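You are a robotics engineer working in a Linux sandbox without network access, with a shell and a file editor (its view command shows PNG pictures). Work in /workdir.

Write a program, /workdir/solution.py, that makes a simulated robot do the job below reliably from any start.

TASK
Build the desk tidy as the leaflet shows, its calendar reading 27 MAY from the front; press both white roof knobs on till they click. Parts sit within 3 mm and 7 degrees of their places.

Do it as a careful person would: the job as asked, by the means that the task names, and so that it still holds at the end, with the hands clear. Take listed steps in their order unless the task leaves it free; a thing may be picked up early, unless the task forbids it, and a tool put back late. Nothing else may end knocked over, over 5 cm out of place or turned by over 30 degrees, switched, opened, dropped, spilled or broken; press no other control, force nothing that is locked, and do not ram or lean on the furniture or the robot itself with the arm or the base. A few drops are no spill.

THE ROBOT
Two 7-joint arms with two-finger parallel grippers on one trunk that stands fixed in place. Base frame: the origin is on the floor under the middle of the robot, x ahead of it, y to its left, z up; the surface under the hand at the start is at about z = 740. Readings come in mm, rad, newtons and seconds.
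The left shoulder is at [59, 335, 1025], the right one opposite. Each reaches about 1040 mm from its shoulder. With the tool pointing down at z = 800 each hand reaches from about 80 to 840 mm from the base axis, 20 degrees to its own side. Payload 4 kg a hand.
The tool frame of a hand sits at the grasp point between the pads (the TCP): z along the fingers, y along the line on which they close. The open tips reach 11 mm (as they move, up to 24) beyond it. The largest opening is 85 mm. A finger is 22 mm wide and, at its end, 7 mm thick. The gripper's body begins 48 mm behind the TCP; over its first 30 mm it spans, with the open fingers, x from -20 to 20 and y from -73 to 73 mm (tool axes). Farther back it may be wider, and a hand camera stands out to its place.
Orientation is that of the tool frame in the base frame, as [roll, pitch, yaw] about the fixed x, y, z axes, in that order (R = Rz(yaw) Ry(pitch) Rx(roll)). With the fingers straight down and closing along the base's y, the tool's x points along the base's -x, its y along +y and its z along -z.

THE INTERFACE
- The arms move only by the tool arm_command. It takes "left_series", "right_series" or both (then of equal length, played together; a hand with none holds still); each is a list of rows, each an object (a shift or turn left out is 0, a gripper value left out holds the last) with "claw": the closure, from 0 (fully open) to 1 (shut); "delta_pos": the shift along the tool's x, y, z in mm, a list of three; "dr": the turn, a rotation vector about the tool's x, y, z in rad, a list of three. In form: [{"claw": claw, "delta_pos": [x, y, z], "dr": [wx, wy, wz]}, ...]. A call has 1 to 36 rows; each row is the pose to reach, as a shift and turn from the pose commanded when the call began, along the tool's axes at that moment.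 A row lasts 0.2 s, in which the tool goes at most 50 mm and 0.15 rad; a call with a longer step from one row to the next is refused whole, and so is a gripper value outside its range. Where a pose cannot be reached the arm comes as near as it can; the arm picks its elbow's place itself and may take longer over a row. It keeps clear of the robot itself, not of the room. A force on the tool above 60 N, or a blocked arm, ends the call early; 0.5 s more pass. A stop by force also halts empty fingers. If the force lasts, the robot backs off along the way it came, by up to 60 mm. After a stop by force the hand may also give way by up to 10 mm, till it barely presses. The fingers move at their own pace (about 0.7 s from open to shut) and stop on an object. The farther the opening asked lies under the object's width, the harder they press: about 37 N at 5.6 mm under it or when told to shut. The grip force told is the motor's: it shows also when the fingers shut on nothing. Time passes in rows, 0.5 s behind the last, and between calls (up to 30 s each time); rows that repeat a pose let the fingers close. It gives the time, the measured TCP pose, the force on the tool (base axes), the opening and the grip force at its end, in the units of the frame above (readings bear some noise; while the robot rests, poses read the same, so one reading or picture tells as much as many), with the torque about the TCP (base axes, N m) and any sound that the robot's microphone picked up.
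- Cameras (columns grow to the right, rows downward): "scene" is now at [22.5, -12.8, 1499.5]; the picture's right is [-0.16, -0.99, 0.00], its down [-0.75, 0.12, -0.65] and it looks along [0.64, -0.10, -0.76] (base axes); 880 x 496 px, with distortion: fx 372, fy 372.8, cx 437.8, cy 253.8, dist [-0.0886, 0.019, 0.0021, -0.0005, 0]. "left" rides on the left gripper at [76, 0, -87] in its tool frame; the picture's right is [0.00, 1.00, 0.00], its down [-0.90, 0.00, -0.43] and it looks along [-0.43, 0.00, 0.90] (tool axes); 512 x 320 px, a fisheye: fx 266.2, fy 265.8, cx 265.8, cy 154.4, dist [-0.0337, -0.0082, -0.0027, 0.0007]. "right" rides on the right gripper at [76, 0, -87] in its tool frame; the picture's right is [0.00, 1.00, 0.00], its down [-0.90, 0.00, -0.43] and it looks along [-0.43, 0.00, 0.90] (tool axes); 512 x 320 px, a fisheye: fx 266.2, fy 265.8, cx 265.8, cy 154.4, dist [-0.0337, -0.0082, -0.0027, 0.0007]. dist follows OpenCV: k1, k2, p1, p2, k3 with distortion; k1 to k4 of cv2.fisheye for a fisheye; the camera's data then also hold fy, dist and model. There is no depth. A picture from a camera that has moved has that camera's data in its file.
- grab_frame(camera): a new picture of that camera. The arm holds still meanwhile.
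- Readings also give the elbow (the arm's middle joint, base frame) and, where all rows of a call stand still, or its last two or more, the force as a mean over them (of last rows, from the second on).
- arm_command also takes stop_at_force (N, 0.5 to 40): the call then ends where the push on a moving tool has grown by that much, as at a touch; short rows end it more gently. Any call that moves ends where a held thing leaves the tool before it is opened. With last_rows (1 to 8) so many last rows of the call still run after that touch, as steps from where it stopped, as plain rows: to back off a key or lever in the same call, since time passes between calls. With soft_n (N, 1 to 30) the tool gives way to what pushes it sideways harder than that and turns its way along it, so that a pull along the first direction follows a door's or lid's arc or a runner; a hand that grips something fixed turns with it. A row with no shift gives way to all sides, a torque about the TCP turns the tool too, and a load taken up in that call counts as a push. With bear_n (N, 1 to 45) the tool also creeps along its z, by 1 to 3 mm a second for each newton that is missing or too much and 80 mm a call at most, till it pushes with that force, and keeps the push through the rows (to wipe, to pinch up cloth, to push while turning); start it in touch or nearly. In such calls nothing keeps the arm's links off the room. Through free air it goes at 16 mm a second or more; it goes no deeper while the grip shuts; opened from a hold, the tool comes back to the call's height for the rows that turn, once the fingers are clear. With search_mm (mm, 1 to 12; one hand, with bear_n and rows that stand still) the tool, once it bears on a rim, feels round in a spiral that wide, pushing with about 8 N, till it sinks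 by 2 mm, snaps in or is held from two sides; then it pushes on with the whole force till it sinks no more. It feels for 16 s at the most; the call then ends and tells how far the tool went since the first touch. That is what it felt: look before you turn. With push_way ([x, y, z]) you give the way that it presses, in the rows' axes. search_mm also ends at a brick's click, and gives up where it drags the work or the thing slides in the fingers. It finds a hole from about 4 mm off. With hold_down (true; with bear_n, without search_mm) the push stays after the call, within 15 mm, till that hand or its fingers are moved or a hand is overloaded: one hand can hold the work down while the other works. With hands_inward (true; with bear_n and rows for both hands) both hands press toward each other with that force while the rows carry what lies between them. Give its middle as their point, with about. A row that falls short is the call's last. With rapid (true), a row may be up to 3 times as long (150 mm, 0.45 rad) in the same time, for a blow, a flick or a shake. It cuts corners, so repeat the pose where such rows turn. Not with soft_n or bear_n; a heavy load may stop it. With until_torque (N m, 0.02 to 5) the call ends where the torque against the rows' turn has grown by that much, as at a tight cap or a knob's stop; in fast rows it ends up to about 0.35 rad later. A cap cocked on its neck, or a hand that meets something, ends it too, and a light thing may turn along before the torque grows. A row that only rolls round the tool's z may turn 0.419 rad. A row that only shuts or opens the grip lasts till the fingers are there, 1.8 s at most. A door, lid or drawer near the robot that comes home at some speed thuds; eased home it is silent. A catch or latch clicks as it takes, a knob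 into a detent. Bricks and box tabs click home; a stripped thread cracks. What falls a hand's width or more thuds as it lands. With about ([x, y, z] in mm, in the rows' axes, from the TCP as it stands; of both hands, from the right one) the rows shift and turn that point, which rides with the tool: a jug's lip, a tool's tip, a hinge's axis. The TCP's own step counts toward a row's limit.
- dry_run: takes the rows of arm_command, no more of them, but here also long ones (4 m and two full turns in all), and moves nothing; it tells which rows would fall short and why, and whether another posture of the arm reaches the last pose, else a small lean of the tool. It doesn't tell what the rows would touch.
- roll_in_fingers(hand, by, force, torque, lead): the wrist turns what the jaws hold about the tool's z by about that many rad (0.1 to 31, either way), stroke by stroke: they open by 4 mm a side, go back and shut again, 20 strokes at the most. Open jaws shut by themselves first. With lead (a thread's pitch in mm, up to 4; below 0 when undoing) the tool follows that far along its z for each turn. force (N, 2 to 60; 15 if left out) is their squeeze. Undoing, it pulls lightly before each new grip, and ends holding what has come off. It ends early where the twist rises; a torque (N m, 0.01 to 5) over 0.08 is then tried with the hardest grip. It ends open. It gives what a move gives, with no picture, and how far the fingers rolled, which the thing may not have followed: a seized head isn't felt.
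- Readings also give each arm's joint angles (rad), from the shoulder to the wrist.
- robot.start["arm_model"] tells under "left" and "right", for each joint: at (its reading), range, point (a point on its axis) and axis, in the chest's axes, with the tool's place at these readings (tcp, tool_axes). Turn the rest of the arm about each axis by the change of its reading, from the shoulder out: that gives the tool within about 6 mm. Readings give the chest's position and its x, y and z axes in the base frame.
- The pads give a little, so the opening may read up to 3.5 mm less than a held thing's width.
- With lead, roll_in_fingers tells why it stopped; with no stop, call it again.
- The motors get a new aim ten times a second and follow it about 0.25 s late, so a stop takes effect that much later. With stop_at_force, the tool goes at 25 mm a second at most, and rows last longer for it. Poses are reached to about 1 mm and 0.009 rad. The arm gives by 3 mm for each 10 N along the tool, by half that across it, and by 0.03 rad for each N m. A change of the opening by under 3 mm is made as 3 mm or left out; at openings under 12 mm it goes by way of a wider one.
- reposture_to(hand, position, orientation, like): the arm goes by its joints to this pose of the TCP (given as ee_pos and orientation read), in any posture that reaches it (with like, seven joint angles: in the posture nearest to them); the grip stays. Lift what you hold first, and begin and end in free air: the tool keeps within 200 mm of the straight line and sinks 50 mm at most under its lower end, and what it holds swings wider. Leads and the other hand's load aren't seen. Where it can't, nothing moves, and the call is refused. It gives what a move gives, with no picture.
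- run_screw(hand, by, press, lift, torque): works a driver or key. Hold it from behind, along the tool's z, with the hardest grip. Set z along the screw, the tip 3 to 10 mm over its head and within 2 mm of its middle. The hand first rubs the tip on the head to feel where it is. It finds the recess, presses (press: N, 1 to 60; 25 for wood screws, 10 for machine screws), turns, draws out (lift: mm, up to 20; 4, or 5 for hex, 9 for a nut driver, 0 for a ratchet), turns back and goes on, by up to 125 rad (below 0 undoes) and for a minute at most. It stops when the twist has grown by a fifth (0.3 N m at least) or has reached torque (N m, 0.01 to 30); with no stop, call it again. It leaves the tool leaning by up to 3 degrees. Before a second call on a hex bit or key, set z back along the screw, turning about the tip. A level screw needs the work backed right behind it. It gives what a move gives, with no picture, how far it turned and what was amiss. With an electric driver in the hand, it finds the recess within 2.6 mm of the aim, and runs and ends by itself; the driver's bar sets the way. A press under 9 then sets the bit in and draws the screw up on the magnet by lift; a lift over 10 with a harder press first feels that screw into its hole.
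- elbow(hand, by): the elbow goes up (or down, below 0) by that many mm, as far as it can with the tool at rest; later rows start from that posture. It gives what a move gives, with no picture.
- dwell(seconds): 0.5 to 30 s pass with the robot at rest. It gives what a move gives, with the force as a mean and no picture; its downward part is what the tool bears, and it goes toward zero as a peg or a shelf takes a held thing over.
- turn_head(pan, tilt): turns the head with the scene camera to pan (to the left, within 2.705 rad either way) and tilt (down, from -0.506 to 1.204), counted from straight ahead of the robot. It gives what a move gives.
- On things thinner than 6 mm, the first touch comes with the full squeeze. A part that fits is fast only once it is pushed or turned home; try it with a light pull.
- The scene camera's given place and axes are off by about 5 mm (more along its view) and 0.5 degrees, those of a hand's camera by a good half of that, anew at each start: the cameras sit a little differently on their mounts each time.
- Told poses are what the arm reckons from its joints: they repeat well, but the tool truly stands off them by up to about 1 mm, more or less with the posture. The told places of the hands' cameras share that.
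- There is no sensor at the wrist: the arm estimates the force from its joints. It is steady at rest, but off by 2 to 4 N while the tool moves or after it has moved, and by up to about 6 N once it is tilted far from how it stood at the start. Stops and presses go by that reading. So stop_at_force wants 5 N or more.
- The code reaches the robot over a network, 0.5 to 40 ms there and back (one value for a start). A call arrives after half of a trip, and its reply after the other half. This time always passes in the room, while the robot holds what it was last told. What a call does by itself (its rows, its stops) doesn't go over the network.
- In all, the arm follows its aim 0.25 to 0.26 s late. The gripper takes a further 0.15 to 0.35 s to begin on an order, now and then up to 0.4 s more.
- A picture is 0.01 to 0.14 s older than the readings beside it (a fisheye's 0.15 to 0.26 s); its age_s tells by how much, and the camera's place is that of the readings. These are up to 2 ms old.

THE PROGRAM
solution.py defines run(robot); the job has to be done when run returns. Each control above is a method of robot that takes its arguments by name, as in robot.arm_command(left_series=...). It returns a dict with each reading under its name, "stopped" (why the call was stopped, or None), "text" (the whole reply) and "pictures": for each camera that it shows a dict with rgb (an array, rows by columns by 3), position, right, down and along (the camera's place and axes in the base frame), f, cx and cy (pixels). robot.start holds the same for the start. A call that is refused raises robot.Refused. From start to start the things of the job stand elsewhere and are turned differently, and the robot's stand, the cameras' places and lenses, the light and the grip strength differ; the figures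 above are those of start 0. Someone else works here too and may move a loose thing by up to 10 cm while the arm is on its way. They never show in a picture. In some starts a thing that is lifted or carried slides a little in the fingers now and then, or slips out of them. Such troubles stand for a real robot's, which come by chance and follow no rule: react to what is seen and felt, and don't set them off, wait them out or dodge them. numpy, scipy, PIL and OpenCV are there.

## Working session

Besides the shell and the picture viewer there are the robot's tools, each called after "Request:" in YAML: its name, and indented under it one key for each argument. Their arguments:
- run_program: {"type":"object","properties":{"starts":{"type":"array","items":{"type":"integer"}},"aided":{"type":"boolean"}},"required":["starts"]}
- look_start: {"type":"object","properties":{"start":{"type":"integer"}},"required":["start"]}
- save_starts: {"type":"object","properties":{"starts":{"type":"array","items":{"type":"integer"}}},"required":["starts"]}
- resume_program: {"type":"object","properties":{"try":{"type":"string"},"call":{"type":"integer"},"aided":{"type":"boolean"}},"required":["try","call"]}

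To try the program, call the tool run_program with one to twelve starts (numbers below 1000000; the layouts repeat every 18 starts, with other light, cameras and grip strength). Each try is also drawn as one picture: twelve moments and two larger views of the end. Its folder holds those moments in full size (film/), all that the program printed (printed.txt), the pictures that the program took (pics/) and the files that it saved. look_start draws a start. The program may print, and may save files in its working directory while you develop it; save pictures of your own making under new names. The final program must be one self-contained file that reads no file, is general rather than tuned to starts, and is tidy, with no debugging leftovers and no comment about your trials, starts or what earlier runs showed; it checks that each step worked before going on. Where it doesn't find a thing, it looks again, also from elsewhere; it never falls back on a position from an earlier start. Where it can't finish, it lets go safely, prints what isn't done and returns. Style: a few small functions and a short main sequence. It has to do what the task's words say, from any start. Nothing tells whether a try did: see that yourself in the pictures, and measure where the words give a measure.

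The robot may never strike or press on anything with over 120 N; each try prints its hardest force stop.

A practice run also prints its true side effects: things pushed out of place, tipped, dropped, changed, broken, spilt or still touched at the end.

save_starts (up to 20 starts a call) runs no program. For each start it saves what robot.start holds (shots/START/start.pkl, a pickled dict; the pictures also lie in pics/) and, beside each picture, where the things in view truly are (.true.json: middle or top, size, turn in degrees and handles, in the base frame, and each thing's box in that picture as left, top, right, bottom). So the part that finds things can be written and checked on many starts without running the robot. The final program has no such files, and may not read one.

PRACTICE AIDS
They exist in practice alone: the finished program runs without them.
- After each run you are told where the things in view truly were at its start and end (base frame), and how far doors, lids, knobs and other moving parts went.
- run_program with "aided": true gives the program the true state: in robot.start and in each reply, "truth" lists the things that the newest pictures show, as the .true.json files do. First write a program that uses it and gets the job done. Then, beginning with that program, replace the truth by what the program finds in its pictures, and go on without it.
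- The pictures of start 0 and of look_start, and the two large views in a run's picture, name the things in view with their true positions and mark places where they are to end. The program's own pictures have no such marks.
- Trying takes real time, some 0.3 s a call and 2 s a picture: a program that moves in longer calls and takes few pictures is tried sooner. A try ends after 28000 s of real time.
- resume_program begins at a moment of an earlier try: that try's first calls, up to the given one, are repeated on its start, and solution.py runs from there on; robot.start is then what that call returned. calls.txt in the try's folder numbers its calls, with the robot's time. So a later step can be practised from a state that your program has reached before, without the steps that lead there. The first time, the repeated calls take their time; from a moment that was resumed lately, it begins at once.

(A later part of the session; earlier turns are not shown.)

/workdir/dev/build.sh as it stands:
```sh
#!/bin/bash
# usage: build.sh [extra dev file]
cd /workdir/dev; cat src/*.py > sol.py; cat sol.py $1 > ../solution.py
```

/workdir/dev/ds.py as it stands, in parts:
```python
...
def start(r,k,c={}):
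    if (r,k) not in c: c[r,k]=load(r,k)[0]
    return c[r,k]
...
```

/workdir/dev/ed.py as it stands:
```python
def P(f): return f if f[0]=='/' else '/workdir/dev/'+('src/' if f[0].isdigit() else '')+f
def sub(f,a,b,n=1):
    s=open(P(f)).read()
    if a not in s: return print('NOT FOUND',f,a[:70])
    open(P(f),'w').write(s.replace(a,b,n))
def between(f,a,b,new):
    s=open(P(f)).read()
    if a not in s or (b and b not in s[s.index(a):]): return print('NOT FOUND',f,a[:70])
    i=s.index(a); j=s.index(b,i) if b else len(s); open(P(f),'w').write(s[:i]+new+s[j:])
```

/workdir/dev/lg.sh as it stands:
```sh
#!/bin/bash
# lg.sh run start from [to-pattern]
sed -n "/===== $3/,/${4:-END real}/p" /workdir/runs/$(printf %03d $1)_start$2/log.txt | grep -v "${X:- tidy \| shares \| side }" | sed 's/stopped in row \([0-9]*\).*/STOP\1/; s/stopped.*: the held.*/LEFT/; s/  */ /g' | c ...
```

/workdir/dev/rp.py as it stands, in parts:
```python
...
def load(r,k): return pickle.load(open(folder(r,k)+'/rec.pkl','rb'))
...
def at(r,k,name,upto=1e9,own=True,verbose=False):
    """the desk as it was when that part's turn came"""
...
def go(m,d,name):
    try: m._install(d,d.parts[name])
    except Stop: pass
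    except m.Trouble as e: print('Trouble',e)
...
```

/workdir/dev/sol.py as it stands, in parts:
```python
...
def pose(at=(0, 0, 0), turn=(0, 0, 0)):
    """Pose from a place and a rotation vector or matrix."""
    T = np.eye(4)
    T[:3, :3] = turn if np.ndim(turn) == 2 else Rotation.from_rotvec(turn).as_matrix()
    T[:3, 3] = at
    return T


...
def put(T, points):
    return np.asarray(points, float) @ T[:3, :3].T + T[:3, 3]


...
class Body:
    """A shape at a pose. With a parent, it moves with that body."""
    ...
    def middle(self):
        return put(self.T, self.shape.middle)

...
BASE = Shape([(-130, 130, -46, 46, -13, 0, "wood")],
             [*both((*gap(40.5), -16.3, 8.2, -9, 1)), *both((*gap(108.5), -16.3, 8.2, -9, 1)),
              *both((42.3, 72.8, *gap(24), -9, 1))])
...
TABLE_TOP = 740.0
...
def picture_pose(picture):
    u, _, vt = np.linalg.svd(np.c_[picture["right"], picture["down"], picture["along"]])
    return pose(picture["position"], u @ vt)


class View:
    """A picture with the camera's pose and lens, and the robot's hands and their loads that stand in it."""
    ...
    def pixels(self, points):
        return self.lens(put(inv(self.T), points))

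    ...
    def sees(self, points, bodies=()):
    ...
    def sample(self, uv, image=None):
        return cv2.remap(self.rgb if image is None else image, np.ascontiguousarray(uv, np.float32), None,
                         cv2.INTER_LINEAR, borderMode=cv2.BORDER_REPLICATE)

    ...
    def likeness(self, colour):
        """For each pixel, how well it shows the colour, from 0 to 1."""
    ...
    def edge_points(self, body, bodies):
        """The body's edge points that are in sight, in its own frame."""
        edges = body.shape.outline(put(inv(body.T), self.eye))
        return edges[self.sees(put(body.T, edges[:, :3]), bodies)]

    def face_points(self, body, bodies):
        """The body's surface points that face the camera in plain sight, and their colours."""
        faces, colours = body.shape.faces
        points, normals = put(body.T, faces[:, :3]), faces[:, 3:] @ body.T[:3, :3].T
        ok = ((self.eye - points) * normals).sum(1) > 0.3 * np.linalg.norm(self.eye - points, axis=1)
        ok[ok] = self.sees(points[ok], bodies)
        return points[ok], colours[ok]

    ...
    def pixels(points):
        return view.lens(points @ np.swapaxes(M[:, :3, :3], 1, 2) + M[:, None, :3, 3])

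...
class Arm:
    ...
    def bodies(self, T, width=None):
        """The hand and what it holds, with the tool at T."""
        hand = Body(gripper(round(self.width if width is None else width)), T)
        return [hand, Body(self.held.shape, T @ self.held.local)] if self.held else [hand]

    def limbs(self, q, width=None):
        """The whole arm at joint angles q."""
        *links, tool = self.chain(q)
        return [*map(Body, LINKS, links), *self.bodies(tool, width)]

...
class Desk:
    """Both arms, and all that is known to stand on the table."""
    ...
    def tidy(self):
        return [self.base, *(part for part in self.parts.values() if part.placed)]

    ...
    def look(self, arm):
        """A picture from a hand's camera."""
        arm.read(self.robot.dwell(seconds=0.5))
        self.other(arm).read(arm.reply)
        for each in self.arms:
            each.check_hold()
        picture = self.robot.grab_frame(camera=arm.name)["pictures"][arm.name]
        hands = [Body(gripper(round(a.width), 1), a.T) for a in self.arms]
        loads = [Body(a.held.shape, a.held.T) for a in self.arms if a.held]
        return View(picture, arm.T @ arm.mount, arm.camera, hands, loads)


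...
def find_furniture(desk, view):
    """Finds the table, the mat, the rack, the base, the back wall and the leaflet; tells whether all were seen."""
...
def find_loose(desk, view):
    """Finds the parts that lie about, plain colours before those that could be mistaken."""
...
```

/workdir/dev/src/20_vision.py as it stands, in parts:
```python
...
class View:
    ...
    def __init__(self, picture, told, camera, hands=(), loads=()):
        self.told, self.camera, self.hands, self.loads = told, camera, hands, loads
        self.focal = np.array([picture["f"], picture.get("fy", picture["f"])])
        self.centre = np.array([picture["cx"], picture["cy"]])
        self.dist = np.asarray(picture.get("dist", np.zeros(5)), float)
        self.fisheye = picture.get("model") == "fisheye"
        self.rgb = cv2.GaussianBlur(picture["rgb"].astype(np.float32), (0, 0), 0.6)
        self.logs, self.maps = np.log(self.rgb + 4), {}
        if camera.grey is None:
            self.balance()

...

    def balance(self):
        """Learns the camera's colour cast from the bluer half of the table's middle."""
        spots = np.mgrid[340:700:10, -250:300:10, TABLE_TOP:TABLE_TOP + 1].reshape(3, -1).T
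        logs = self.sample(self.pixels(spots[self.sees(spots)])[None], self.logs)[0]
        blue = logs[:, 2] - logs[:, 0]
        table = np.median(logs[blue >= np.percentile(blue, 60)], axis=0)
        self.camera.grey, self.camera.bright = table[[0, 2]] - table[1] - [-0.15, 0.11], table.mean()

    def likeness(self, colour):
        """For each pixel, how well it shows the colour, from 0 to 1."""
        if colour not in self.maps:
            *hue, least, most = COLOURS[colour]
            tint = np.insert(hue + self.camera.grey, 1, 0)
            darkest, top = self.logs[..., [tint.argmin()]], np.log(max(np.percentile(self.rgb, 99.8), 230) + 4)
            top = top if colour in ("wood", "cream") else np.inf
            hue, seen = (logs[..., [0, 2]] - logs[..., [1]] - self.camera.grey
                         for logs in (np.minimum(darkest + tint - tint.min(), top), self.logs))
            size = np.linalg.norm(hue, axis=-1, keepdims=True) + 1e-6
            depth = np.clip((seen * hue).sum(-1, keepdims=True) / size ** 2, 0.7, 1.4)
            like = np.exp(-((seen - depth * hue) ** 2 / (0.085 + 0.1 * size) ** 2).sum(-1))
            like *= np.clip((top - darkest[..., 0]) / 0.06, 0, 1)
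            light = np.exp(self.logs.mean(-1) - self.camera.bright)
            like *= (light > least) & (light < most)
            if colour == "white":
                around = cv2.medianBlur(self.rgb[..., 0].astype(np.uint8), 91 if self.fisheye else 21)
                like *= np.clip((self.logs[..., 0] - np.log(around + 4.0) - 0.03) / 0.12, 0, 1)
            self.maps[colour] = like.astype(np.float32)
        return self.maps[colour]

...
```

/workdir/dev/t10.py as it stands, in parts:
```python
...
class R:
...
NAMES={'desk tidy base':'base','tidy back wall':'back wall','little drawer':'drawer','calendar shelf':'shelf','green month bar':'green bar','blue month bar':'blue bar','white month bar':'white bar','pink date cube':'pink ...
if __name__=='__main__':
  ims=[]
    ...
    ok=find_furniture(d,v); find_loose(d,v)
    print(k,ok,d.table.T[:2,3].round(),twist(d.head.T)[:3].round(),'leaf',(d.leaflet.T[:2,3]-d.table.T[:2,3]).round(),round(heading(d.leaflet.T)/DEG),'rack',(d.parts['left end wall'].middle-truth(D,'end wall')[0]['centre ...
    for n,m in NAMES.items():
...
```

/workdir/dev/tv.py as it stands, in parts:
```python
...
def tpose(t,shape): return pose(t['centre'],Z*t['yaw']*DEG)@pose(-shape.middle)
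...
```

View /tmp/a.png

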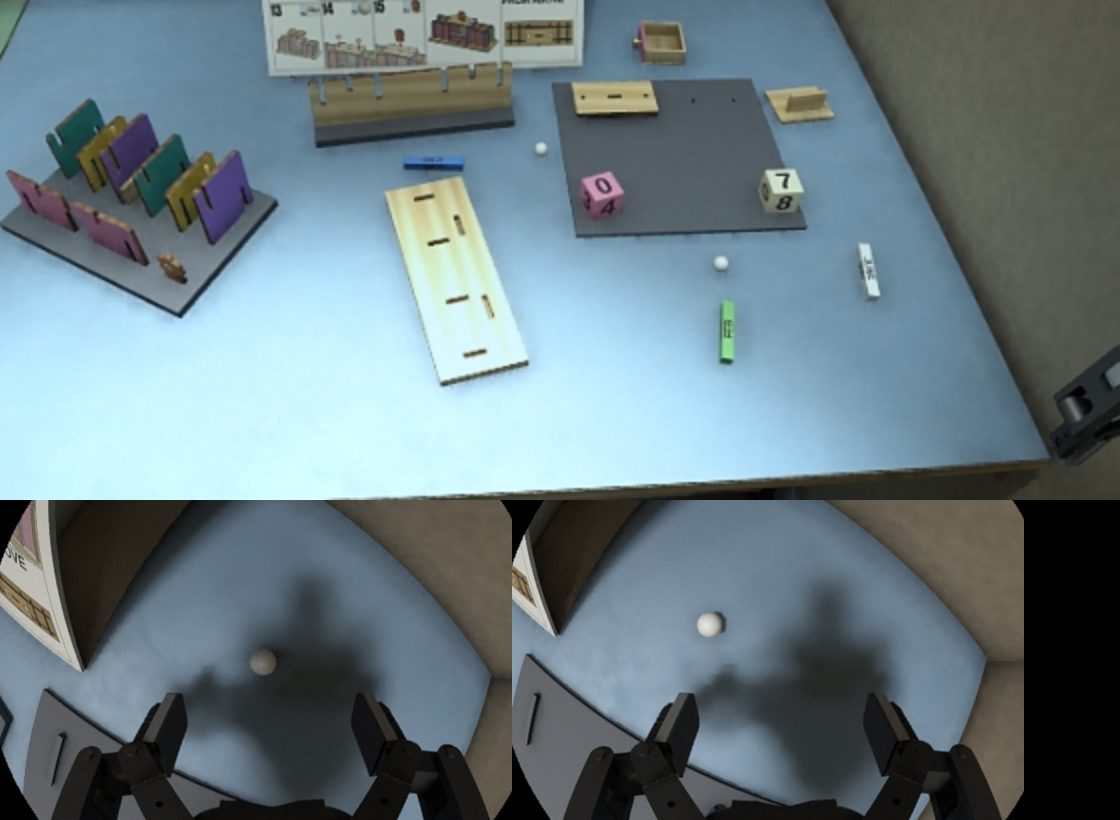

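Request:
save_starts:
  starts: [100,101,102,103,104,105,106,107,108,109,110,111,112,113,114,115,116,117,118,119]

```text
shots/100: start.pkl, pics/000_scene.true.json, pics/000_right.true.json, pics/000_left.true.json
shots/101: start.pkl, pics/000_scene.true.json, pics/000_right.true.json, pics/000_left.true.json
shots/102: start.pkl, pics/000_scene.true.json, pics/000_right.true.json, pics/000_left.true.json
shots/103: start.pkl, pics/000_scene.true.json, pics/000_right.true.json, pics/000_left.true.json
shots/104: start.pkl, pics/000_scene.true.json, pics/000_right.true.json, pics/000_left.true.json
shots/105: start.pkl, pics/000_scene.true.json, pics/000_right.true.json, pics/000_left.true.json
shots/106: start.pkl, pics/000_scene.true.json, pics/000_right.true.json, pics/000_left.true.json
shots/107: start.pkl, pics/000_scene.true.json, pics/000_right.true.json, pics/000_left.true.json
shots/108: start.pkl, pics/000_scene.true.json, pics/000_right.true.json, pics/000_left.true.json
shots/109: start.pkl, pics/000_scene.true.json, pics/000_right.true.json, pics/000_left.true.json
shots/110: start.pkl, pics/000_scene.true.json, pics/000_right.true.json, pics/000_left.true.json
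shots/111: start.pkl, pics/000_scene.true.json, pics/000_right.true.json, pics/000_left.true.json
shots/112: start.pkl, pics/000_scene.true.json, pics/000_right.true.json, pics/000_left.true.json
shots/113: start.pkl, pics/000_scene.true.json, pics/000_right.true.json, pics/000_left.true.json
shots/114: start.pkl, pics/000_scene.true.json, pics/000_right.true.json, pics/000_left.true.json
shots/115: start.pkl, pics/000_scene.true.json, pics/000_right.true.json, pics/000_left.true.json
shots/116: start.pkl, pics/000_scene.true.json, pics/000_right.true.json, pics/000_left.true.json
shots/117: start.pkl, pics/000_scene.true.json, pics/000_right.true.json, pics/000_left.true.json
shots/118: start.pkl, pics/000_scene.true.json, pics/000_right.true.json, pics/000_left.true.json
shots/119: start.pkl, pics/000_scene.true.json, pics/000_right.true.json, pics/000_left.true.json
```

Request:
save_starts:
  starts: [120,121,122,123,124,125,126,127,128,129,130,131,132,133,134,135,136,137,138,139]

```text
shots/120: start.pkl, pics/000_scene.true.json, pics/000_right.true.json, pics/000_left.true.json
shots/121: start.pkl, pics/000_scene.true.json, pics/000_right.true.json, pics/000_left.true.json
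shots/122: start.pkl, pics/000_scene.true.json, pics/000_right.true.json, pics/000_left.true.json
shots/123: start.pkl, pics/000_scene.true.json, pics/000_right.true.json, pics/000_left.true.json
shots/124: start.pkl, pics/000_scene.true.json, pics/000_right.true.json, pics/000_left.true.json
shots/125: start.pkl, pics/000_scene.true.json, pics/000_right.true.json, pics/000_left.true.json
shots/126: start.pkl, pics/000_scene.true.json, pics/000_right.true.json, pics/000_left.true.json
shots/127: start.pkl, pics/000_scene.true.json, pics/000_right.true.json, pics/000_left.true.json
shots/128: start.pkl, pics/000_scene.true.json, pics/000_right.true.json, pics/000_left.true.json
shots/129: start.pkl, pics/000_scene.true.json, pics/000_right.true.json, pics/000_left.true.json
shots/130: start.pkl, pics/000_scene.true.json, pics/000_right.true.json, pics/000_left.true.json
shots/131: start.pkl, pics/000_scene.true.json, pics/000_right.true.json, pics/000_left.true.json
shots/132: start.pkl, pics/000_scene.true.json, pics/000_right.true.json, pics/000_left.true.json
shots/133: start.pkl, pics/000_scene.true.json, pics/000_right.true.json, pics/000_left.true.json
shots/134: start.pkl, pics/000_scene.true.json, pics/000_right.true.json, pics/000_left.true.json
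shots/135: start.pkl, pics/000_scene.true.json, pics/000_right.true.json, pics/000_left.true.json
shots/136: start.pkl, pics/000_scene.true.json, pics/000_right.true.json, pics/000_left.true.json
shots/137: start.pkl, pics/000_scene.true.json, pics/000_right.true.json, pics/000_left.true.json
shots/138: start.pkl, pics/000_scene.true.json, pics/000_right.true.json, pics/000_left.true.json
shots/139: start.pkl, pics/000_scene.true.json, pics/000_right.true.json, pics/000_left.true.json
```

```bash
cd /workdir/dev; rm -f /tmp/a.png; python3 - <<'E'
import pickle,cv2,numpy as np
ims=[]
for k in range(100,140):
    s=pickle.load(open(f'/workdir/shots/{k}/start.pkl','rb')); im=cv2.resize(s['pictures']['scene']['rgb'][60:420,140:800],None,fx=.45,fy=.45,interpolation=cv2.INTER_AREA).copy()
    cv2.putText(im,str(k),(3,14),0,.5,(255,0,0),1); ims.append(im)
cv2.imwrite('/tmp/a.png',np.vstack([np.hstack(ims[i:i+5]) for i in range(0,40,5)])[...,::-1])
E
head -c 600 ../shots/100/pics/000_scene.true.json
```

```text
{"time_s": 0.0, "things": [{"name": "desk tidy base", "centre": [360.0, 64.0, 746.0], "size": [260.0, 92.0, 13.0], "yaw": 12.0, "tilt": 0, "foot_top_z": [740.0, 753.0], "box": [372, 243, 432, 352]}, {"name": "tidy back wall", "centre": [666.0, -59.0, 783.0], "size": [247.0, 6.0, 78.0], "yaw": -67.0, "tilt": 0, "foot_top_z": [744.0, 822.0], "box": [402, 159, 485, 207]}, {"name": "tall inner wall", "centre": [516.0, 313.0, 798.0], "size": [12.0, 76.0, 108.0], "yaw": -105.0, "tilt": 0, "foot_top_z": [744.0, 852.0], "box": [284, 210, 309, 253]}, {"name": "tall inner wall", "centre": [484.0, 191.0,
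```

View /tmp/a.png

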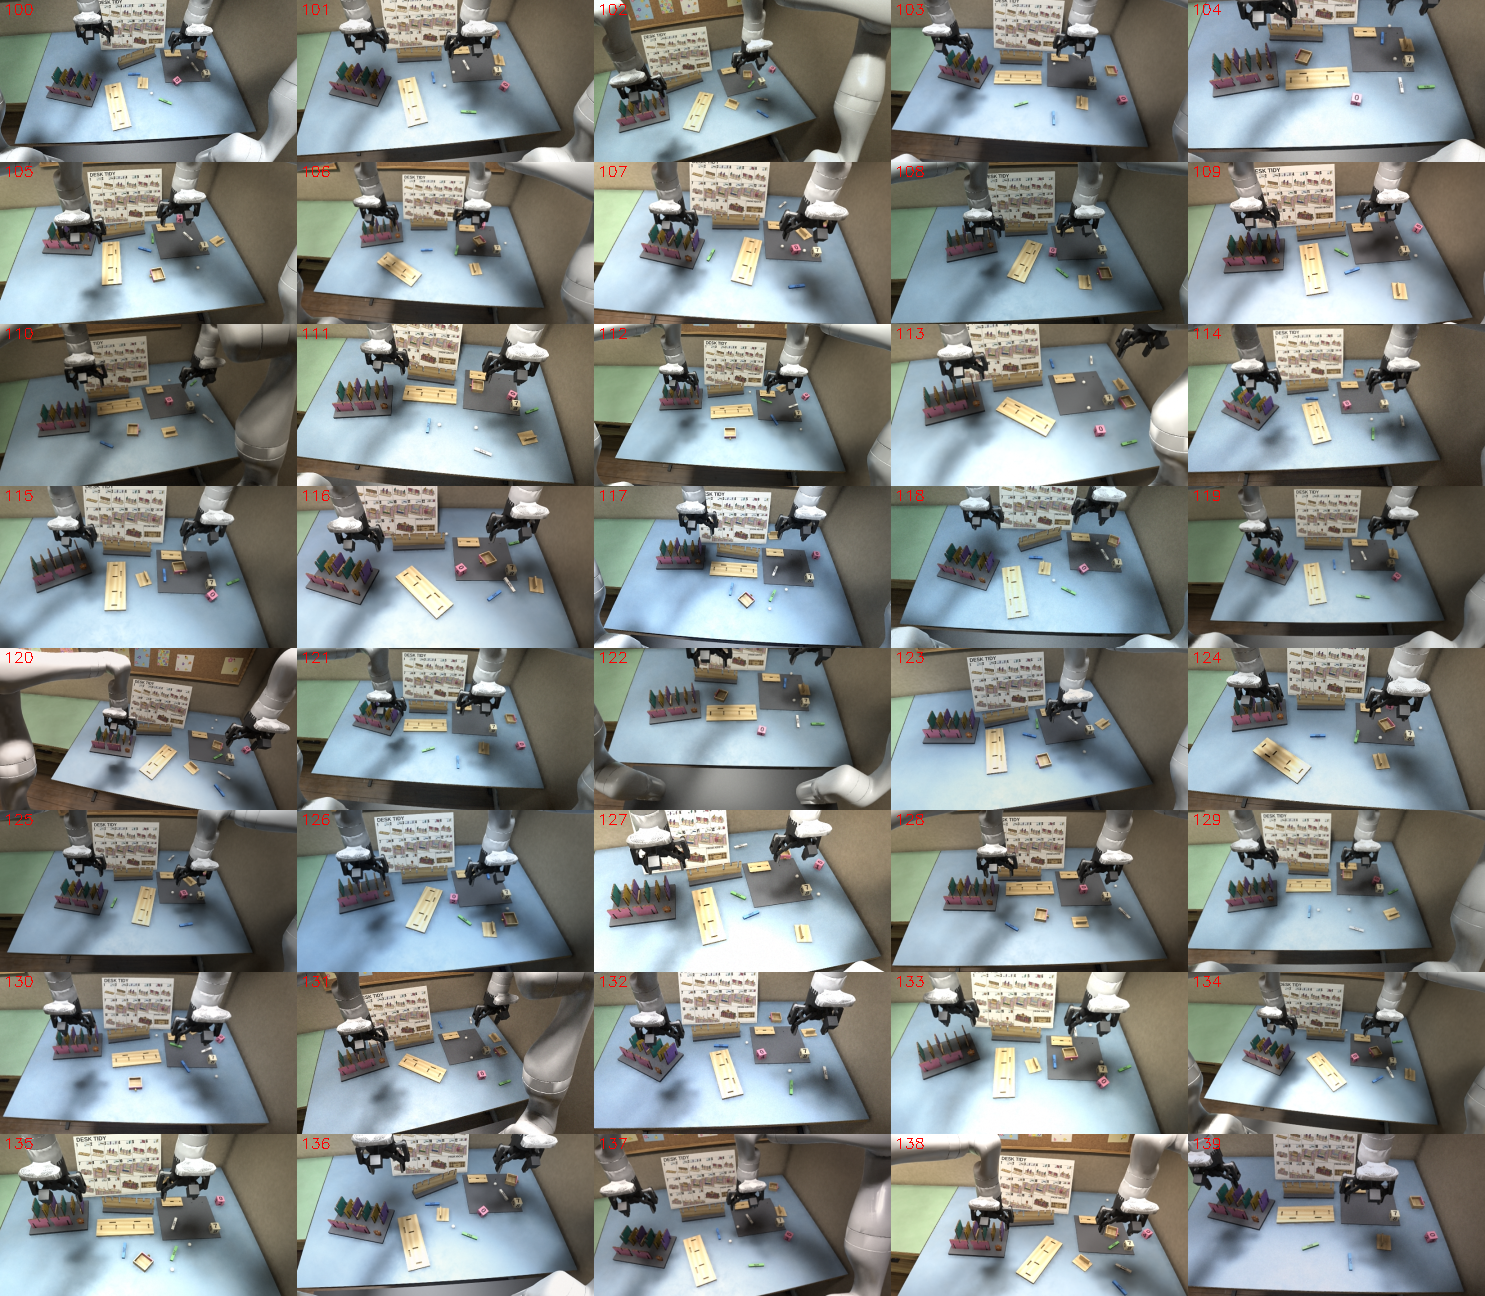

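```bash
cd /workdir/dev; ./build.sh tail.py; cat > sv.py <<'E'
# survey test set: (name, start dict, picture, truth, parked?)
from t10 import *
import json, rp
def cases(which):
    for k in which:
        if isinstance(k,tuple):
            s,rec=rp.load(*k); rep=[c[2] for c in rec[:8] if c[0]=='grab_frame'][0]
            yield '%d/%d'%k,s,rp.dec(rep)['pictures']['scene'],rep['truth'],True
        else:
            s=R(k).start
            yield str(k),s,s['pictures']['scene'],json.load(open(f'/workdir/shots/{k}/pics/000_scene.true.json'))['things'],False
def view_of(s,p,parked):
    r=type('r',(),{'start':s}); d=Desk(r)
    hands=[a.bodies(a.rest)[0] for a in d.arms] if parked else [b for a in d.arms for b in a.limbs(a.q)[1:]]
    return d,View(p,picture_pose(p),d.head,hands)
ALL=[(15,k) for k in range(18,28)]+list(range(100,140))
def tr(T,n): return sorted([t for t in T if t['name']==n],key=lambda t:-t['centre'][1])
if __name__=='__main__':
  ks=ALL[int(sys.argv[2])::int(sys.argv[3])]
  for name,s,p,T,parked in cases(ks):
    d,v=view_of(s,p,parked)
    if sys.argv[1]=='col':
        b=Body(BASE,tpose(tr(T,'desk tidy base')[0],BASE)); pts,_=v.face_points(b,[b]); uv=v.pixels(pts)[None]
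        c=v.sample(uv)[0]; o=np.argsort(c.sum(1))
        print(name,np.percentile(v.rgb,99.8,axis=(0,1)).round(),'base',c[o[len(o)//2]].round(),c[o[-len(o)//10]].round(),'grey',d.head.grey.round(2),'like %.2f'%v.sample(uv,v.likeness('wood')).mean())
        continue
    ok=find_furniture(d,v); out=[]
    if ok: find_loose(d,v)
    e=np.linalg.norm((d.parts['left end wall'].middle-tr(T,'end wall')[0]['centre'])[:2]) if d.rack.local is not None else 999
    if e>14: out.append('RACK %.0f'%e)
    for n,m in NAMES.items():
        b=d.base if m=='base' else d.parts[m]; t=tr(T,n)
        if t:
            vis=v.sees(put(pose(t[0]['centre']),np.r_[AXES,-AXES]*15)).mean()
            e=999 if b.local is None else np.linalg.norm(b.middle[:2]-t[0]['centre'][:2])
            if e>16: out.append('%s %.0f%s'%(m.upper() if m in('base','back wall') else m,e,'' if vis>.9 else '(hid)'))
    print(name,ok,*out,sep=' | ',flush=True)
E
python3 sv.py col 0 1 | awk '$NF<0.6'
```

```text
15/24 [220. 254. 255.] base [213. 239. 208.] [215. 249. 253.] grey [-0.08  0.01] like 0.39
```

```bash
cd /workdir/dev; python3 - <<'E'
from ed import *
sub('20_vision.py','''        self.logs, self.maps = np.log(self.rgb + 4), {}
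        if camera.grey''','''        self.logs, self.maps = np.log(self.rgb + 4), {}
        self.top = np.log(np.maximum(np.percentile(self.rgb, 99.8, axis=(0, 1)), 0.8 * max(self.rgb.max(), 245)) + 4)
        if camera.grey''')
between('20_vision.py','''    def balance(self):''','''    def likeness(self''','''    def balance(self):
        """Learns the camera's colour cast from the bluer part of the table, where it is not overexposed."""
        spots = np.mgrid[340:800:10, -350:400:10, TABLE_TOP:TABLE_TOP + 1].reshape(3, -1).T
        logs = self.sample(self.pixels(spots[self.sees(spots)])[None], self.logs)[0]
        blue = logs[:, 2] - logs[:, 0]
        self.camera.bright = np.median(logs[blue >= np.percentile(blue, 60)])
        blue[(logs > self.top - 0.05).any(1)] = -9
        table = np.median(logs[blue >= np.percentile(blue, 70)], axis=0)
        self.camera.grey = table[[0, 2]] - table[1] - [-0.15, 0.11]

''')
sub('20_vision.py','''            darkest, top = self.logs[..., [tint.argmin()]], np.log(max(np.percentile(self.rgb, 99.8), 230) + 4)
            top = top if colour in ("wood", "cream") else np.inf
            hue, seen = (logs[..., [0, 2]] - logs[..., [1]] - self.camera.grey
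                         for logs in (np.minimum(darkest + tint - tint.min(), top), self.logs))
''','''            top = self.top + (0 if colour in ("wood", "cream") else 9)
            k = (tint - top).argmin()
            hue, seen = (logs[..., [0, 2]] - logs[..., [1]] - self.camera.grey
                         for logs in (np.minimum(self.logs[..., [k]] + tint - tint[k], top), self.logs))
''')
sub('20_vision.py','''np.clip((top - darkest[..., 0]) / 0.06, 0, 1)''','''np.clip((top[k] - self.logs[..., k]) / 0.06, 0, 1)''')
E
grep -n "def between" -A6 ed.py; ./build.sh tail.py; python3 sv.py col 0 1 | awk '$NF<0.75'; (python3 sv.py run 0 2 > /tmp/s0.txt 2>&1 & python3 sv.py run 1 2 > /tmp/s1.txt 2>&1; wait); cat /tmp/s0.txt /tmp/s1.txt | sort
```

```text
6:def between(f,a,b,new):
7-    s=open(P(f)).read()
8-    if a not in s or (b and b not in s[s.index(a):]): return print('NOT FOUND',f,a[:70])
9-    i=s.index(a); j=s.index(b,i) if b else len(s); open(P(f),'w').write(s[:i]+new+s[j:])
15/24 [220. 254. 255.] base [213. 239. 208.] [215. 249. 253.] grey [-0.1   0.02] like 0.68
112 [255. 255. 255.] base [227. 209. 161.] [254. 235. 177.] grey [-0.02 -0.03] like 0.74
133 [255. 255. 255.] base [254. 254. 200.] [254. 254. 251.] grey [ 0.02 -0.03] like 0.70
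100 | True
101 | True | drawer 303(hid) | shelf 224
102 | True | BACK WALL 16 | white bar 504 | pink cube 19
103 | True | white bar 146(hid)
104 | True
105 | True | RACK 83
106 | True | white bar 652(hid)
107 | True | drawer 238(hid) | shelf 161(hid)
108 | True | blue bar 219(hid)
109 | True | drawer 225(hid)
110 | True
111 | True | white bar 630
112 | True | RACK 14 | drawer 505 | shelf 524(hid) | white bar 347
113 | True
114 | True
115 | True
116 | True | drawer 20 | shelf 26 | green bar 999(hid) | blue bar 19 | white bar 25
117 | True
118 | True
119 | True | drawer 305(hid)
120 | True | drawer 18 | green bar 18 | white bar 509 | pink cube 21
121 | True | white bar 153(hid)
122 | True
123 | True | pink cube 449(hid)
124 | True | white bar 261(hid) | pink cube 98(hid)
125 | True | drawer 201(hid) | shelf 21(hid)
126 | True | shelf 364 | blue bar 835(hid) | white bar 140(hid)
127 | True | drawer 16
128 | True | green bar 999(hid)
129 | True | white bar 609
130 | True | drawer 649 | shelf 518(hid) | white bar 20(hid)
131 | True
132 | True | drawer 17 | shelf 19 | green bar 18 | white bar 23
133 | True
134 | True | white bar 488
135 | True | drawer 699 | shelf 504(hid)
136 | True
137 | True
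138 | True | RACK 37 | white bar 246
139 | True | drawer 156 | white bar 69(hid)
15/18 | True | blue bar 21
15/19 | True
15/20 | True
15/21 | True
15/22 | True
15/23 | True
15/24 | True
15/25 | True
15/26 | True
15/27 | True
```

```bash
cd /workdir/dev; ./lg.sh 15 22 "left knob" | grep -v "locate\|blobs" | cut -c1-110 | head -64; for k in 18 21 25 26 27; do echo "## $k"; ./lg.sh 15 $k "flower" "=====" | grep  "held\|lower\|SITS" | cut -c1-100 | head -5; done
```

```text
244@391 ===== left knob
251@401 settle left knob 0.35 0.33 0.88 [ 513.01 -396.25 747.3 ] [0. 0. 1.]
257@410 settle left knob 0.25 0.17 0.77 [ 515.86 -396.18 747.31] [-0. -0. 1.]
266@428 settle left knob 0.12 0.00 0.22 [ 445.04 -124.26 845.83] [0.95 0.31 0.07]
281@470 settle left knob 0.72 0.50 0.68 [ 515.54 -399.52 748.31] [ 0.07 -0.64 -0.77]
281@470 MISHAP there is no way to grip it
287@477 settle left knob 0.91 0.82 0.55 [ 515.83 -400.18 747.36] [ 0.59 -0.26 -0.77]
287@477 MISHAP there is no way to grip it
287@477 TROUBLE the left knob would not go in its place
287@477 ===== flower
294@491 settle flower 0.86 0.78 0.70 [667.71 238.06 767.5 ] [ 0.01 -0.02 1. ]
294@491 plan flower left slack 0.00 w 6 final True tilts [1. 0.]
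299@497 settle flower 0.85 0.77 0.71 [667.19 237.73 768.28] [ 0.01 -0.01 1. ]
302@502 grip 6 5.90
317@519 held [0.58 0.66] 0.74 [-1.48 -3.02 0.1 -0.04 -0.07 -2.34]
322@522 held [0.7 0.7] 0.78 [ 1.28 2.25 -0.02 -0.09 -0.06 1.98]
327@526 held [0.61 0.61] 0.74 [-1.59 -2.29 0.05 -0.05 -0.07 -1.71]
330@531 lower (0,0) 2.30 [-0.6 -0.1 8.2] None
334@534 held [0.51 0.55] 0.70 [-0.39 -1.51 0.04 -0.02 -0.05 -0.79]
336@537 lower (0,0) 3.56 [-0.1 -0.8 8.2] None
340@539 held [0.51 0.6 ] 0.70 [-0.01 -2.57 0.04 -0.08 -0.11 0.28]
342@542 lower (0.80,0.00) 6.04 [ 0.2 -0.1 0.9] STOP5
346@544 held [0.57 0.57] 0.68 [ 0.21 -0.38 -0.02 -0.05 -0.03 0.34]
348@547 lower (0.00,0.80) 6.40 [0.5 0.2 0.5] STOP5
352@549 held [0.59 0.58] 0.72 [-0.23 0.24 0.06 -0.06 -0.02 0.43]
354@552 lower (-0.80,0.00) 6.46 [ 0.3 -1.4 0.9] STOP5
358@554 held [0.54 0.51] 0.68 [ 0.27 -0.16 -0.07 -0.02 -0.02 1.15]
360@557 lower (-0.00,-0.80) 6.61 [ 0.2 -0.1 1.6] STOP5
364@559 held [0.58 0.56] 0.62 [ 0.2 -0.17 0.06 -0.02 0.02 0.69]
366@562 lower (1.40,0.00) 7.20 [-0.2 -0.3 0. ] STOP5
370@564 held [0.56 0.57] 0.76 [ 0.62 0.94 -0.03 0.01 -0.01 0.19]
372@567 lower (0.70,1.21) 6.09 [-0.8 -0.4 1.2] STOP5
376@569 held [0.56 0.55] 0.75 [-0.01 -0.5 0.03 -0.02 -0. -0.11]
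378@572 lower (-0.70,1.21) 6.01 [ 0.2 -2.9 0.5] STOP5
382@574 held [0.54 0.52] 0.68 [-0.88 0.69 0.01 -0.01 0.01 0.66]
384@577 lower (-1.40,0.00) 5.89 [-0.4 -2.5 2.4] STOP5
388@579 held [0.57 0.61] 0.62 [-1.14 -0.82 -0.02 0.02 0.02 -0.94]
390@582 lower (-0.70,-1.21) 6.54 [ 0.9 -0.4 1.2] STOP5
394@584 held [0.52 0.61] 0.78 [ 4.71 2.6 -0.02 0.03 0.03 16.37]
396@588 lower (0.70,-1.21) 8.58 [ 0.9 -1.1 0.3] STOP5
400@590 held [0.69 0.67] 0.74 [ 0.45 1.04 -0. -0.03 0.03 0.23]
416@614 held [0.61 0.74] 0.77 [ -2.68 2.3 0.04 -0.08 0.01 -14.44]
421@618 held [0.59 0.57] 0.75 [-0.56 1.08 0.08 -0.08 -0. 0.2 ]
423@622 lower (0,0) 0.97 [-0.5 0. 5.1] None
431@629 SITS flower 0.80 [ 0.07 0.9 -0.89 0.32 -0.1 0.05]
431@629 ===== drop 0
438@640 settle right knob 0.68 0.35 0.56 [ 804.46 -108.5 747.3 ] [-0. -0. 1.]
438@640 plan right knob right slack 0.00 w 16.70 final True tilts [15. 15.]
441@646 settle right knob 0.69 0.42 0.52 [ 804.15 -108.21 747.32] [-0. -0. 1.]
444@652 grip 16.70 16.70
447@654 dropping at [ 803.48 -108.1 792.02]
462@682 settle right knob 0.28 0.17 0.76 [ 873.74 -183.31 758.47] [ 0.67 0.74 -0.02]
467@698 settle right knob 0.20 0.07 0.81 [ 876.61 -191.68 767.5 ] [-0.63 -0.18 0.76]
476@721 settle right knob 0.37 0.28 0.40 [ 882.68 -183.76 789.87] [ 0.96 -0.26 0.14]
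479@739 settle right knob 0.28 0.25 0.38 [ 881.82 -181. 800.49] [ 0.19 -0.98 -0.03]
488@763 settle right knob 0.17 0.00 0.36 [ 763.13 -238.17 828.81] [-0.33 -0.04 -0.94]
491@774 settle right knob 0.05 0.00 0.08 [ 652.79 -266.09 850.51] [0.28 0.37 0.88]
506@811 settle right knob 0.30 0.28 0.78 [873.26 203.46 760.89] [0.24 0.63 0.74]
511@825 settle right knob 0.29 0.17 0.61 [888.5 212.1 790.28] [0.45 0.77 0.45]
520@850 settle right knob 0.05 0.00 0.00 [860.89 378.98 778.22] [ 0.5 0.15 -0.85]
523@859 settle right knob 0.04 0.00 0.00 [860.95 379.15 777.88] [0.56 0.7 0.44]
532@883 settle right knob 0.19 0.00 0.21 [885.96 344.4 846.45] [0.7 0.64 0.32]
535@889 settle right knob 0.19 0.00 0.00 [881.82 324.76 831.94] [-0.81 -0.43 -0.4 ]
547@929 settle right knob 0.23 0.15 0.58 [743.74 365.67 782.07] [ 0.57 -0.69 -0.43]
## 18
431@775 ===== flower
438@787 settle flower 0.87 0.84 0.67 [670.73 150.05 767.54] [ 0.01 -0.02 1. ]
438@787 plan flower left slack 0.00 w 6 final True tilts [1. 0.]
441@792 settle flower 0.87 0.84 0.67 [670.79 150.12 767.57] [ 0. -0. 1.]
459@813 held [0.58 0.53] 0.76 [-0.09 -1.32 0.61 -0.04 -0.01 -0.23]
## 21
884@2075 ===== flower
891@2091 settle flower 0.85 0.83 0.74 [496.7 276.12 767.54] [0. 0. 1.]
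891@2091 plan flower left slack 0.00 w 6 final True tilts [0. 0.]
894@2095 settle flower 0.76 0.62 0.74 [496.62 276.09 767.57] [0. 0.01 1. ]
921@2135 held [0.7 0.67] 0.80 [ 0.63 -0.58 0.07 0.06 0. 0.26]
## 25
826@1976 ===== flower
833@1985 settle flower 0.86 0.84 0.58 [565.08 255.32 767.53] [ 0. -0.01 1. ]
833@1985 plan flower left slack 0.00 w 6 final True tilts [0. 0.]
838@1995 settle flower 0.83 0.73 0.59 [564.82 255.11 767.42] [-0.01 0. 1. ]
855@2016 held [0.59 0.52] 0.74 [ 0.13 -1.57 -0.04 -0.03 -0.02 1.19]
## 26
1144@2758 ===== flower
1151@2772 settle flower 0.85 0.83 0.71 [448.25 305.86 767.52] [-0.01 0.01 1. ]
1151@2772 plan flower left slack 0.00 w 6 final True tilts [14. 15.]
1154@2776 settle flower 0.73 0.60 0.75 [447.47 305.71 767.42] [-0.01 0. 1. ]
1172@2803 held [0.69 0.69] 0.79 [ 1.1 -1.4 -0.45 0.03 -0. 0.77]
## 27
283@452 ===== flower
290@465 settle flower 0.87 0.87 0.69 [576.11 216.98 767.5 ] [ 0.01 -0.01 1. ]
290@465 plan flower left slack 0.00 w 6 final True tilts [1. 0.]
293@469 settle flower 0.87 0.85 0.69 [576.23 217.01 767.45] [ 0.01 -0.02 1. ]
311@491 held [0.78 0.71] 0.77 [ 1.01 4.67 -0.12 0.02 0.01 0.04]
```

```bash
cd /workdir/dev; sed -n 19,33p tv.py; cat > hv.py <<'E'
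# hv.py run start part upto: overlays of held measurements (own solution)
from rp import *
import tv
def crop(m,v,bodies,c,half=45,s=4,raw=False):
    u=v.pixels(c[None])[0]; x0,y0=int(u[0]-half),int(u[1]-half)
    im=np.clip(v.rgb,0,255).astype(np.uint8); im=cv2.copyMakeBorder(im,200,200,200,200,0)[y0+200:y0+200+2*half,x0+200:x0+200+2*half]
    if im.shape[:2]!=(2*half,2*half): return np.zeros((2*half*s,2*half*s,3),np.uint8)
    g=min(3,200/max(np.percentile(im,97),1)); im=np.clip(im*max(g,1),0,255).astype(np.uint8)
    im=cv2.resize(im,None,fx=s,fy=s,interpolation=cv2.INTER_CUBIC)
    for b in [] if raw else bodies:
        e=v.edge_points(b,bodies)
        if len(e):
            for p in v.pixels(m.put(b.T,e[:,:3])): cv2.circle(im,(int((p[0]-x0+.5)*s),int((p[1]-y0+.5)*s)),1,(255,0,0) if b is bodies[0] else (0,255,0),-1)
    return im
def sheet(ims,n,f='/tmp/a.png'):
    ims=list(ims)+[0*ims[0]]*(-len(ims)%n); cv2.imwrite(f,np.vstack([np.hstack(ims[i:i+n]) for i in range(0,len(ims),n)])[...,::-1])
def helds(r,k,name,upto,own=True):
    m,R,d=at(r,k,name,upto,own); mh=m.measure_held; out=[]
    def hook(desk,arm,views):
        mh(desk,arm,views); p=arm.held
        for v in views:
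            w=copy.copy(v); w.loads=()
            out.append(crop(m,w,[m.Body(p.shape,v.hands[desk.arms.index(arm)].T@p.local),*[m.Body(b.shape,b.T) for b in desk.tidy()]],p.middle))
    import copy
    m.measure_held=hook; go(m,d,name); return out
if __name__=='__main__':
    sheet(helds(int(sys.argv[1]),int(sys.argv[2]),sys.argv[3],int(sys.argv[4])),4)
E
rm -f /tmp/a.png; python3 hv.py 15 22 flower 336
```

```text
def save(f,im): cv2.imwrite(f,np.ascontiguousarray(np.clip(im,0,255).astype(np.uint8)[...,::-1]))
def draw(v,bodies,s=4,crop=None,others=(),size=None,gain=1):
    im=cv2.resize(np.clip(getattr(v,'raw',v.rgb)*float(gain),0,255).astype(np.uint8),None,fx=s,fy=s,interpolation=cv2.INTER_CUBIC); al=[]
    for b in bodies:
        P=put(b.T,v.edge_points(b,[*bodies,*others])[:,:3])
        uv=(v.pixels(P)+.5)*s-.5
        for u in uv: cv2.circle(im,(int(u[0]*16),int(u[1]*16)),16,(255,0,0),-1,cv2.LINE_AA,4)
    if size:
        c=(v.pixels(bodies[0].middle if crop is None else np.array(crop,float))+.5)*s
        im=cv2.getRectSubPix(im,size,(float(c[0]),float(c[1])))
    return im
def grid(ims,n):
    ims=list(ims)
    while len(ims)%n: ims.append(ims[0]*0)
    return np.vstack([np.hstack(ims[i:i+n]) for i in range(0,len(ims),n)])
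```

View /tmp/a.png

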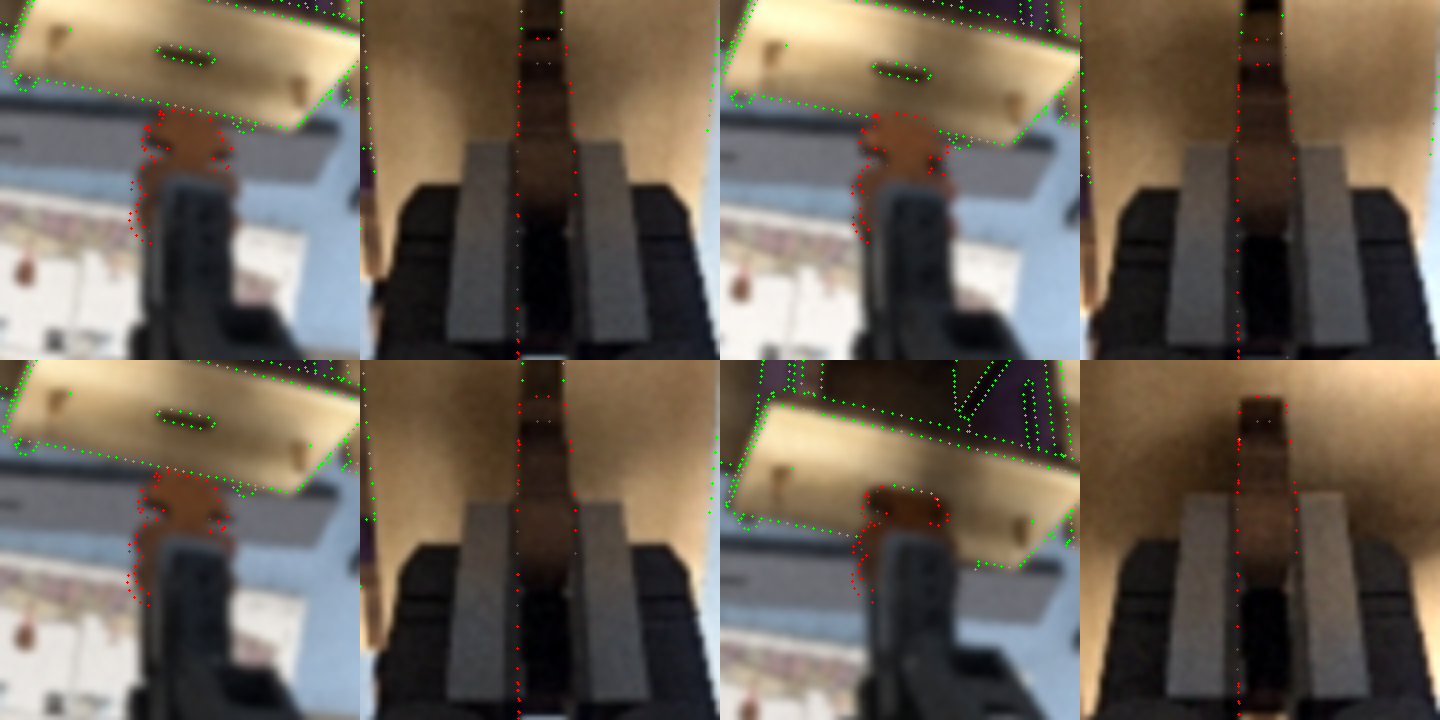

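```bash
cd /workdir/dev; grep -n "closeup\|found at" ../runs/015_*/log.txt | cut -c1-100 | grep -v closeup; cat > kv.py <<'E'
from hv import *
import copy
def settles(r,k,name,upto,own=True,raw=False,half=22,s=6,last=3):
    m,R,d=at(r,k,name,upto,own); out=[]; rf=m.refine; st=m.settle; got=[]
    def hook2(*a):
        got.append(rf(*a)); return got[-1]
    def hook(desk,views,part,guesses):
        got.clear(); ok=st(desk,views,part,guesses); T=part.T if ok else max(got,key=lambda g:g.edges*(g.hue+.6)).T
        for v in views[-last:]: out.append(crop(m,v,[m.Body(part.shape,T)],m.put(T,part.shape.middle),half,s,raw))
        return ok
    m.refine=hook2; m.settle=hook; go(m,d,name); return out
if __name__=='__main__':
    ims=settles(15,22,'left knob',258,last=4)
    s,rec=load(15,23)
    for i in (338,341,344,347,379,384,389,394):
        if rec[i][0]=='grab_frame':
            im=pic(15,23,i)['rgb'][153-22:153+22,263-22:263+22]; g=200/np.percentile(im,99)
            ims.append(cv2.resize(np.clip(im*g,0,255).astype(np.uint8),None,fx=6,fy=6,interpolation=cv2.INTER_CUBIC))
    sheet(ims,5)
E
rm -f /tmp/a.png; python3 kv.py
```

```text
../runs/015_start21/log.txt:388:1044@2406 found at [490.27 -14.94 748.12]
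../runs/015_start22/log.txt:270:712@1389 found at [ 793.73 -117.82  748.02]
../runs/015_start22/log.txt:279:738@1449 found at [ 793.16 -117.73  748.94]
../runs/015_start23/log.txt:103:336@572 found at [ 674.5  -373.1   755.29]
../runs/015_start23/log.txt:120:377@646 found at [ 656.59 -385.57  754.98]
../runs/015_start27/log.txt:275:770@1628 found at [ 343.43 -181.16  752.19]
../runs/015_start27/log.txt:285:802@1680 found at [ 342.44 -182.48  749.99]
```

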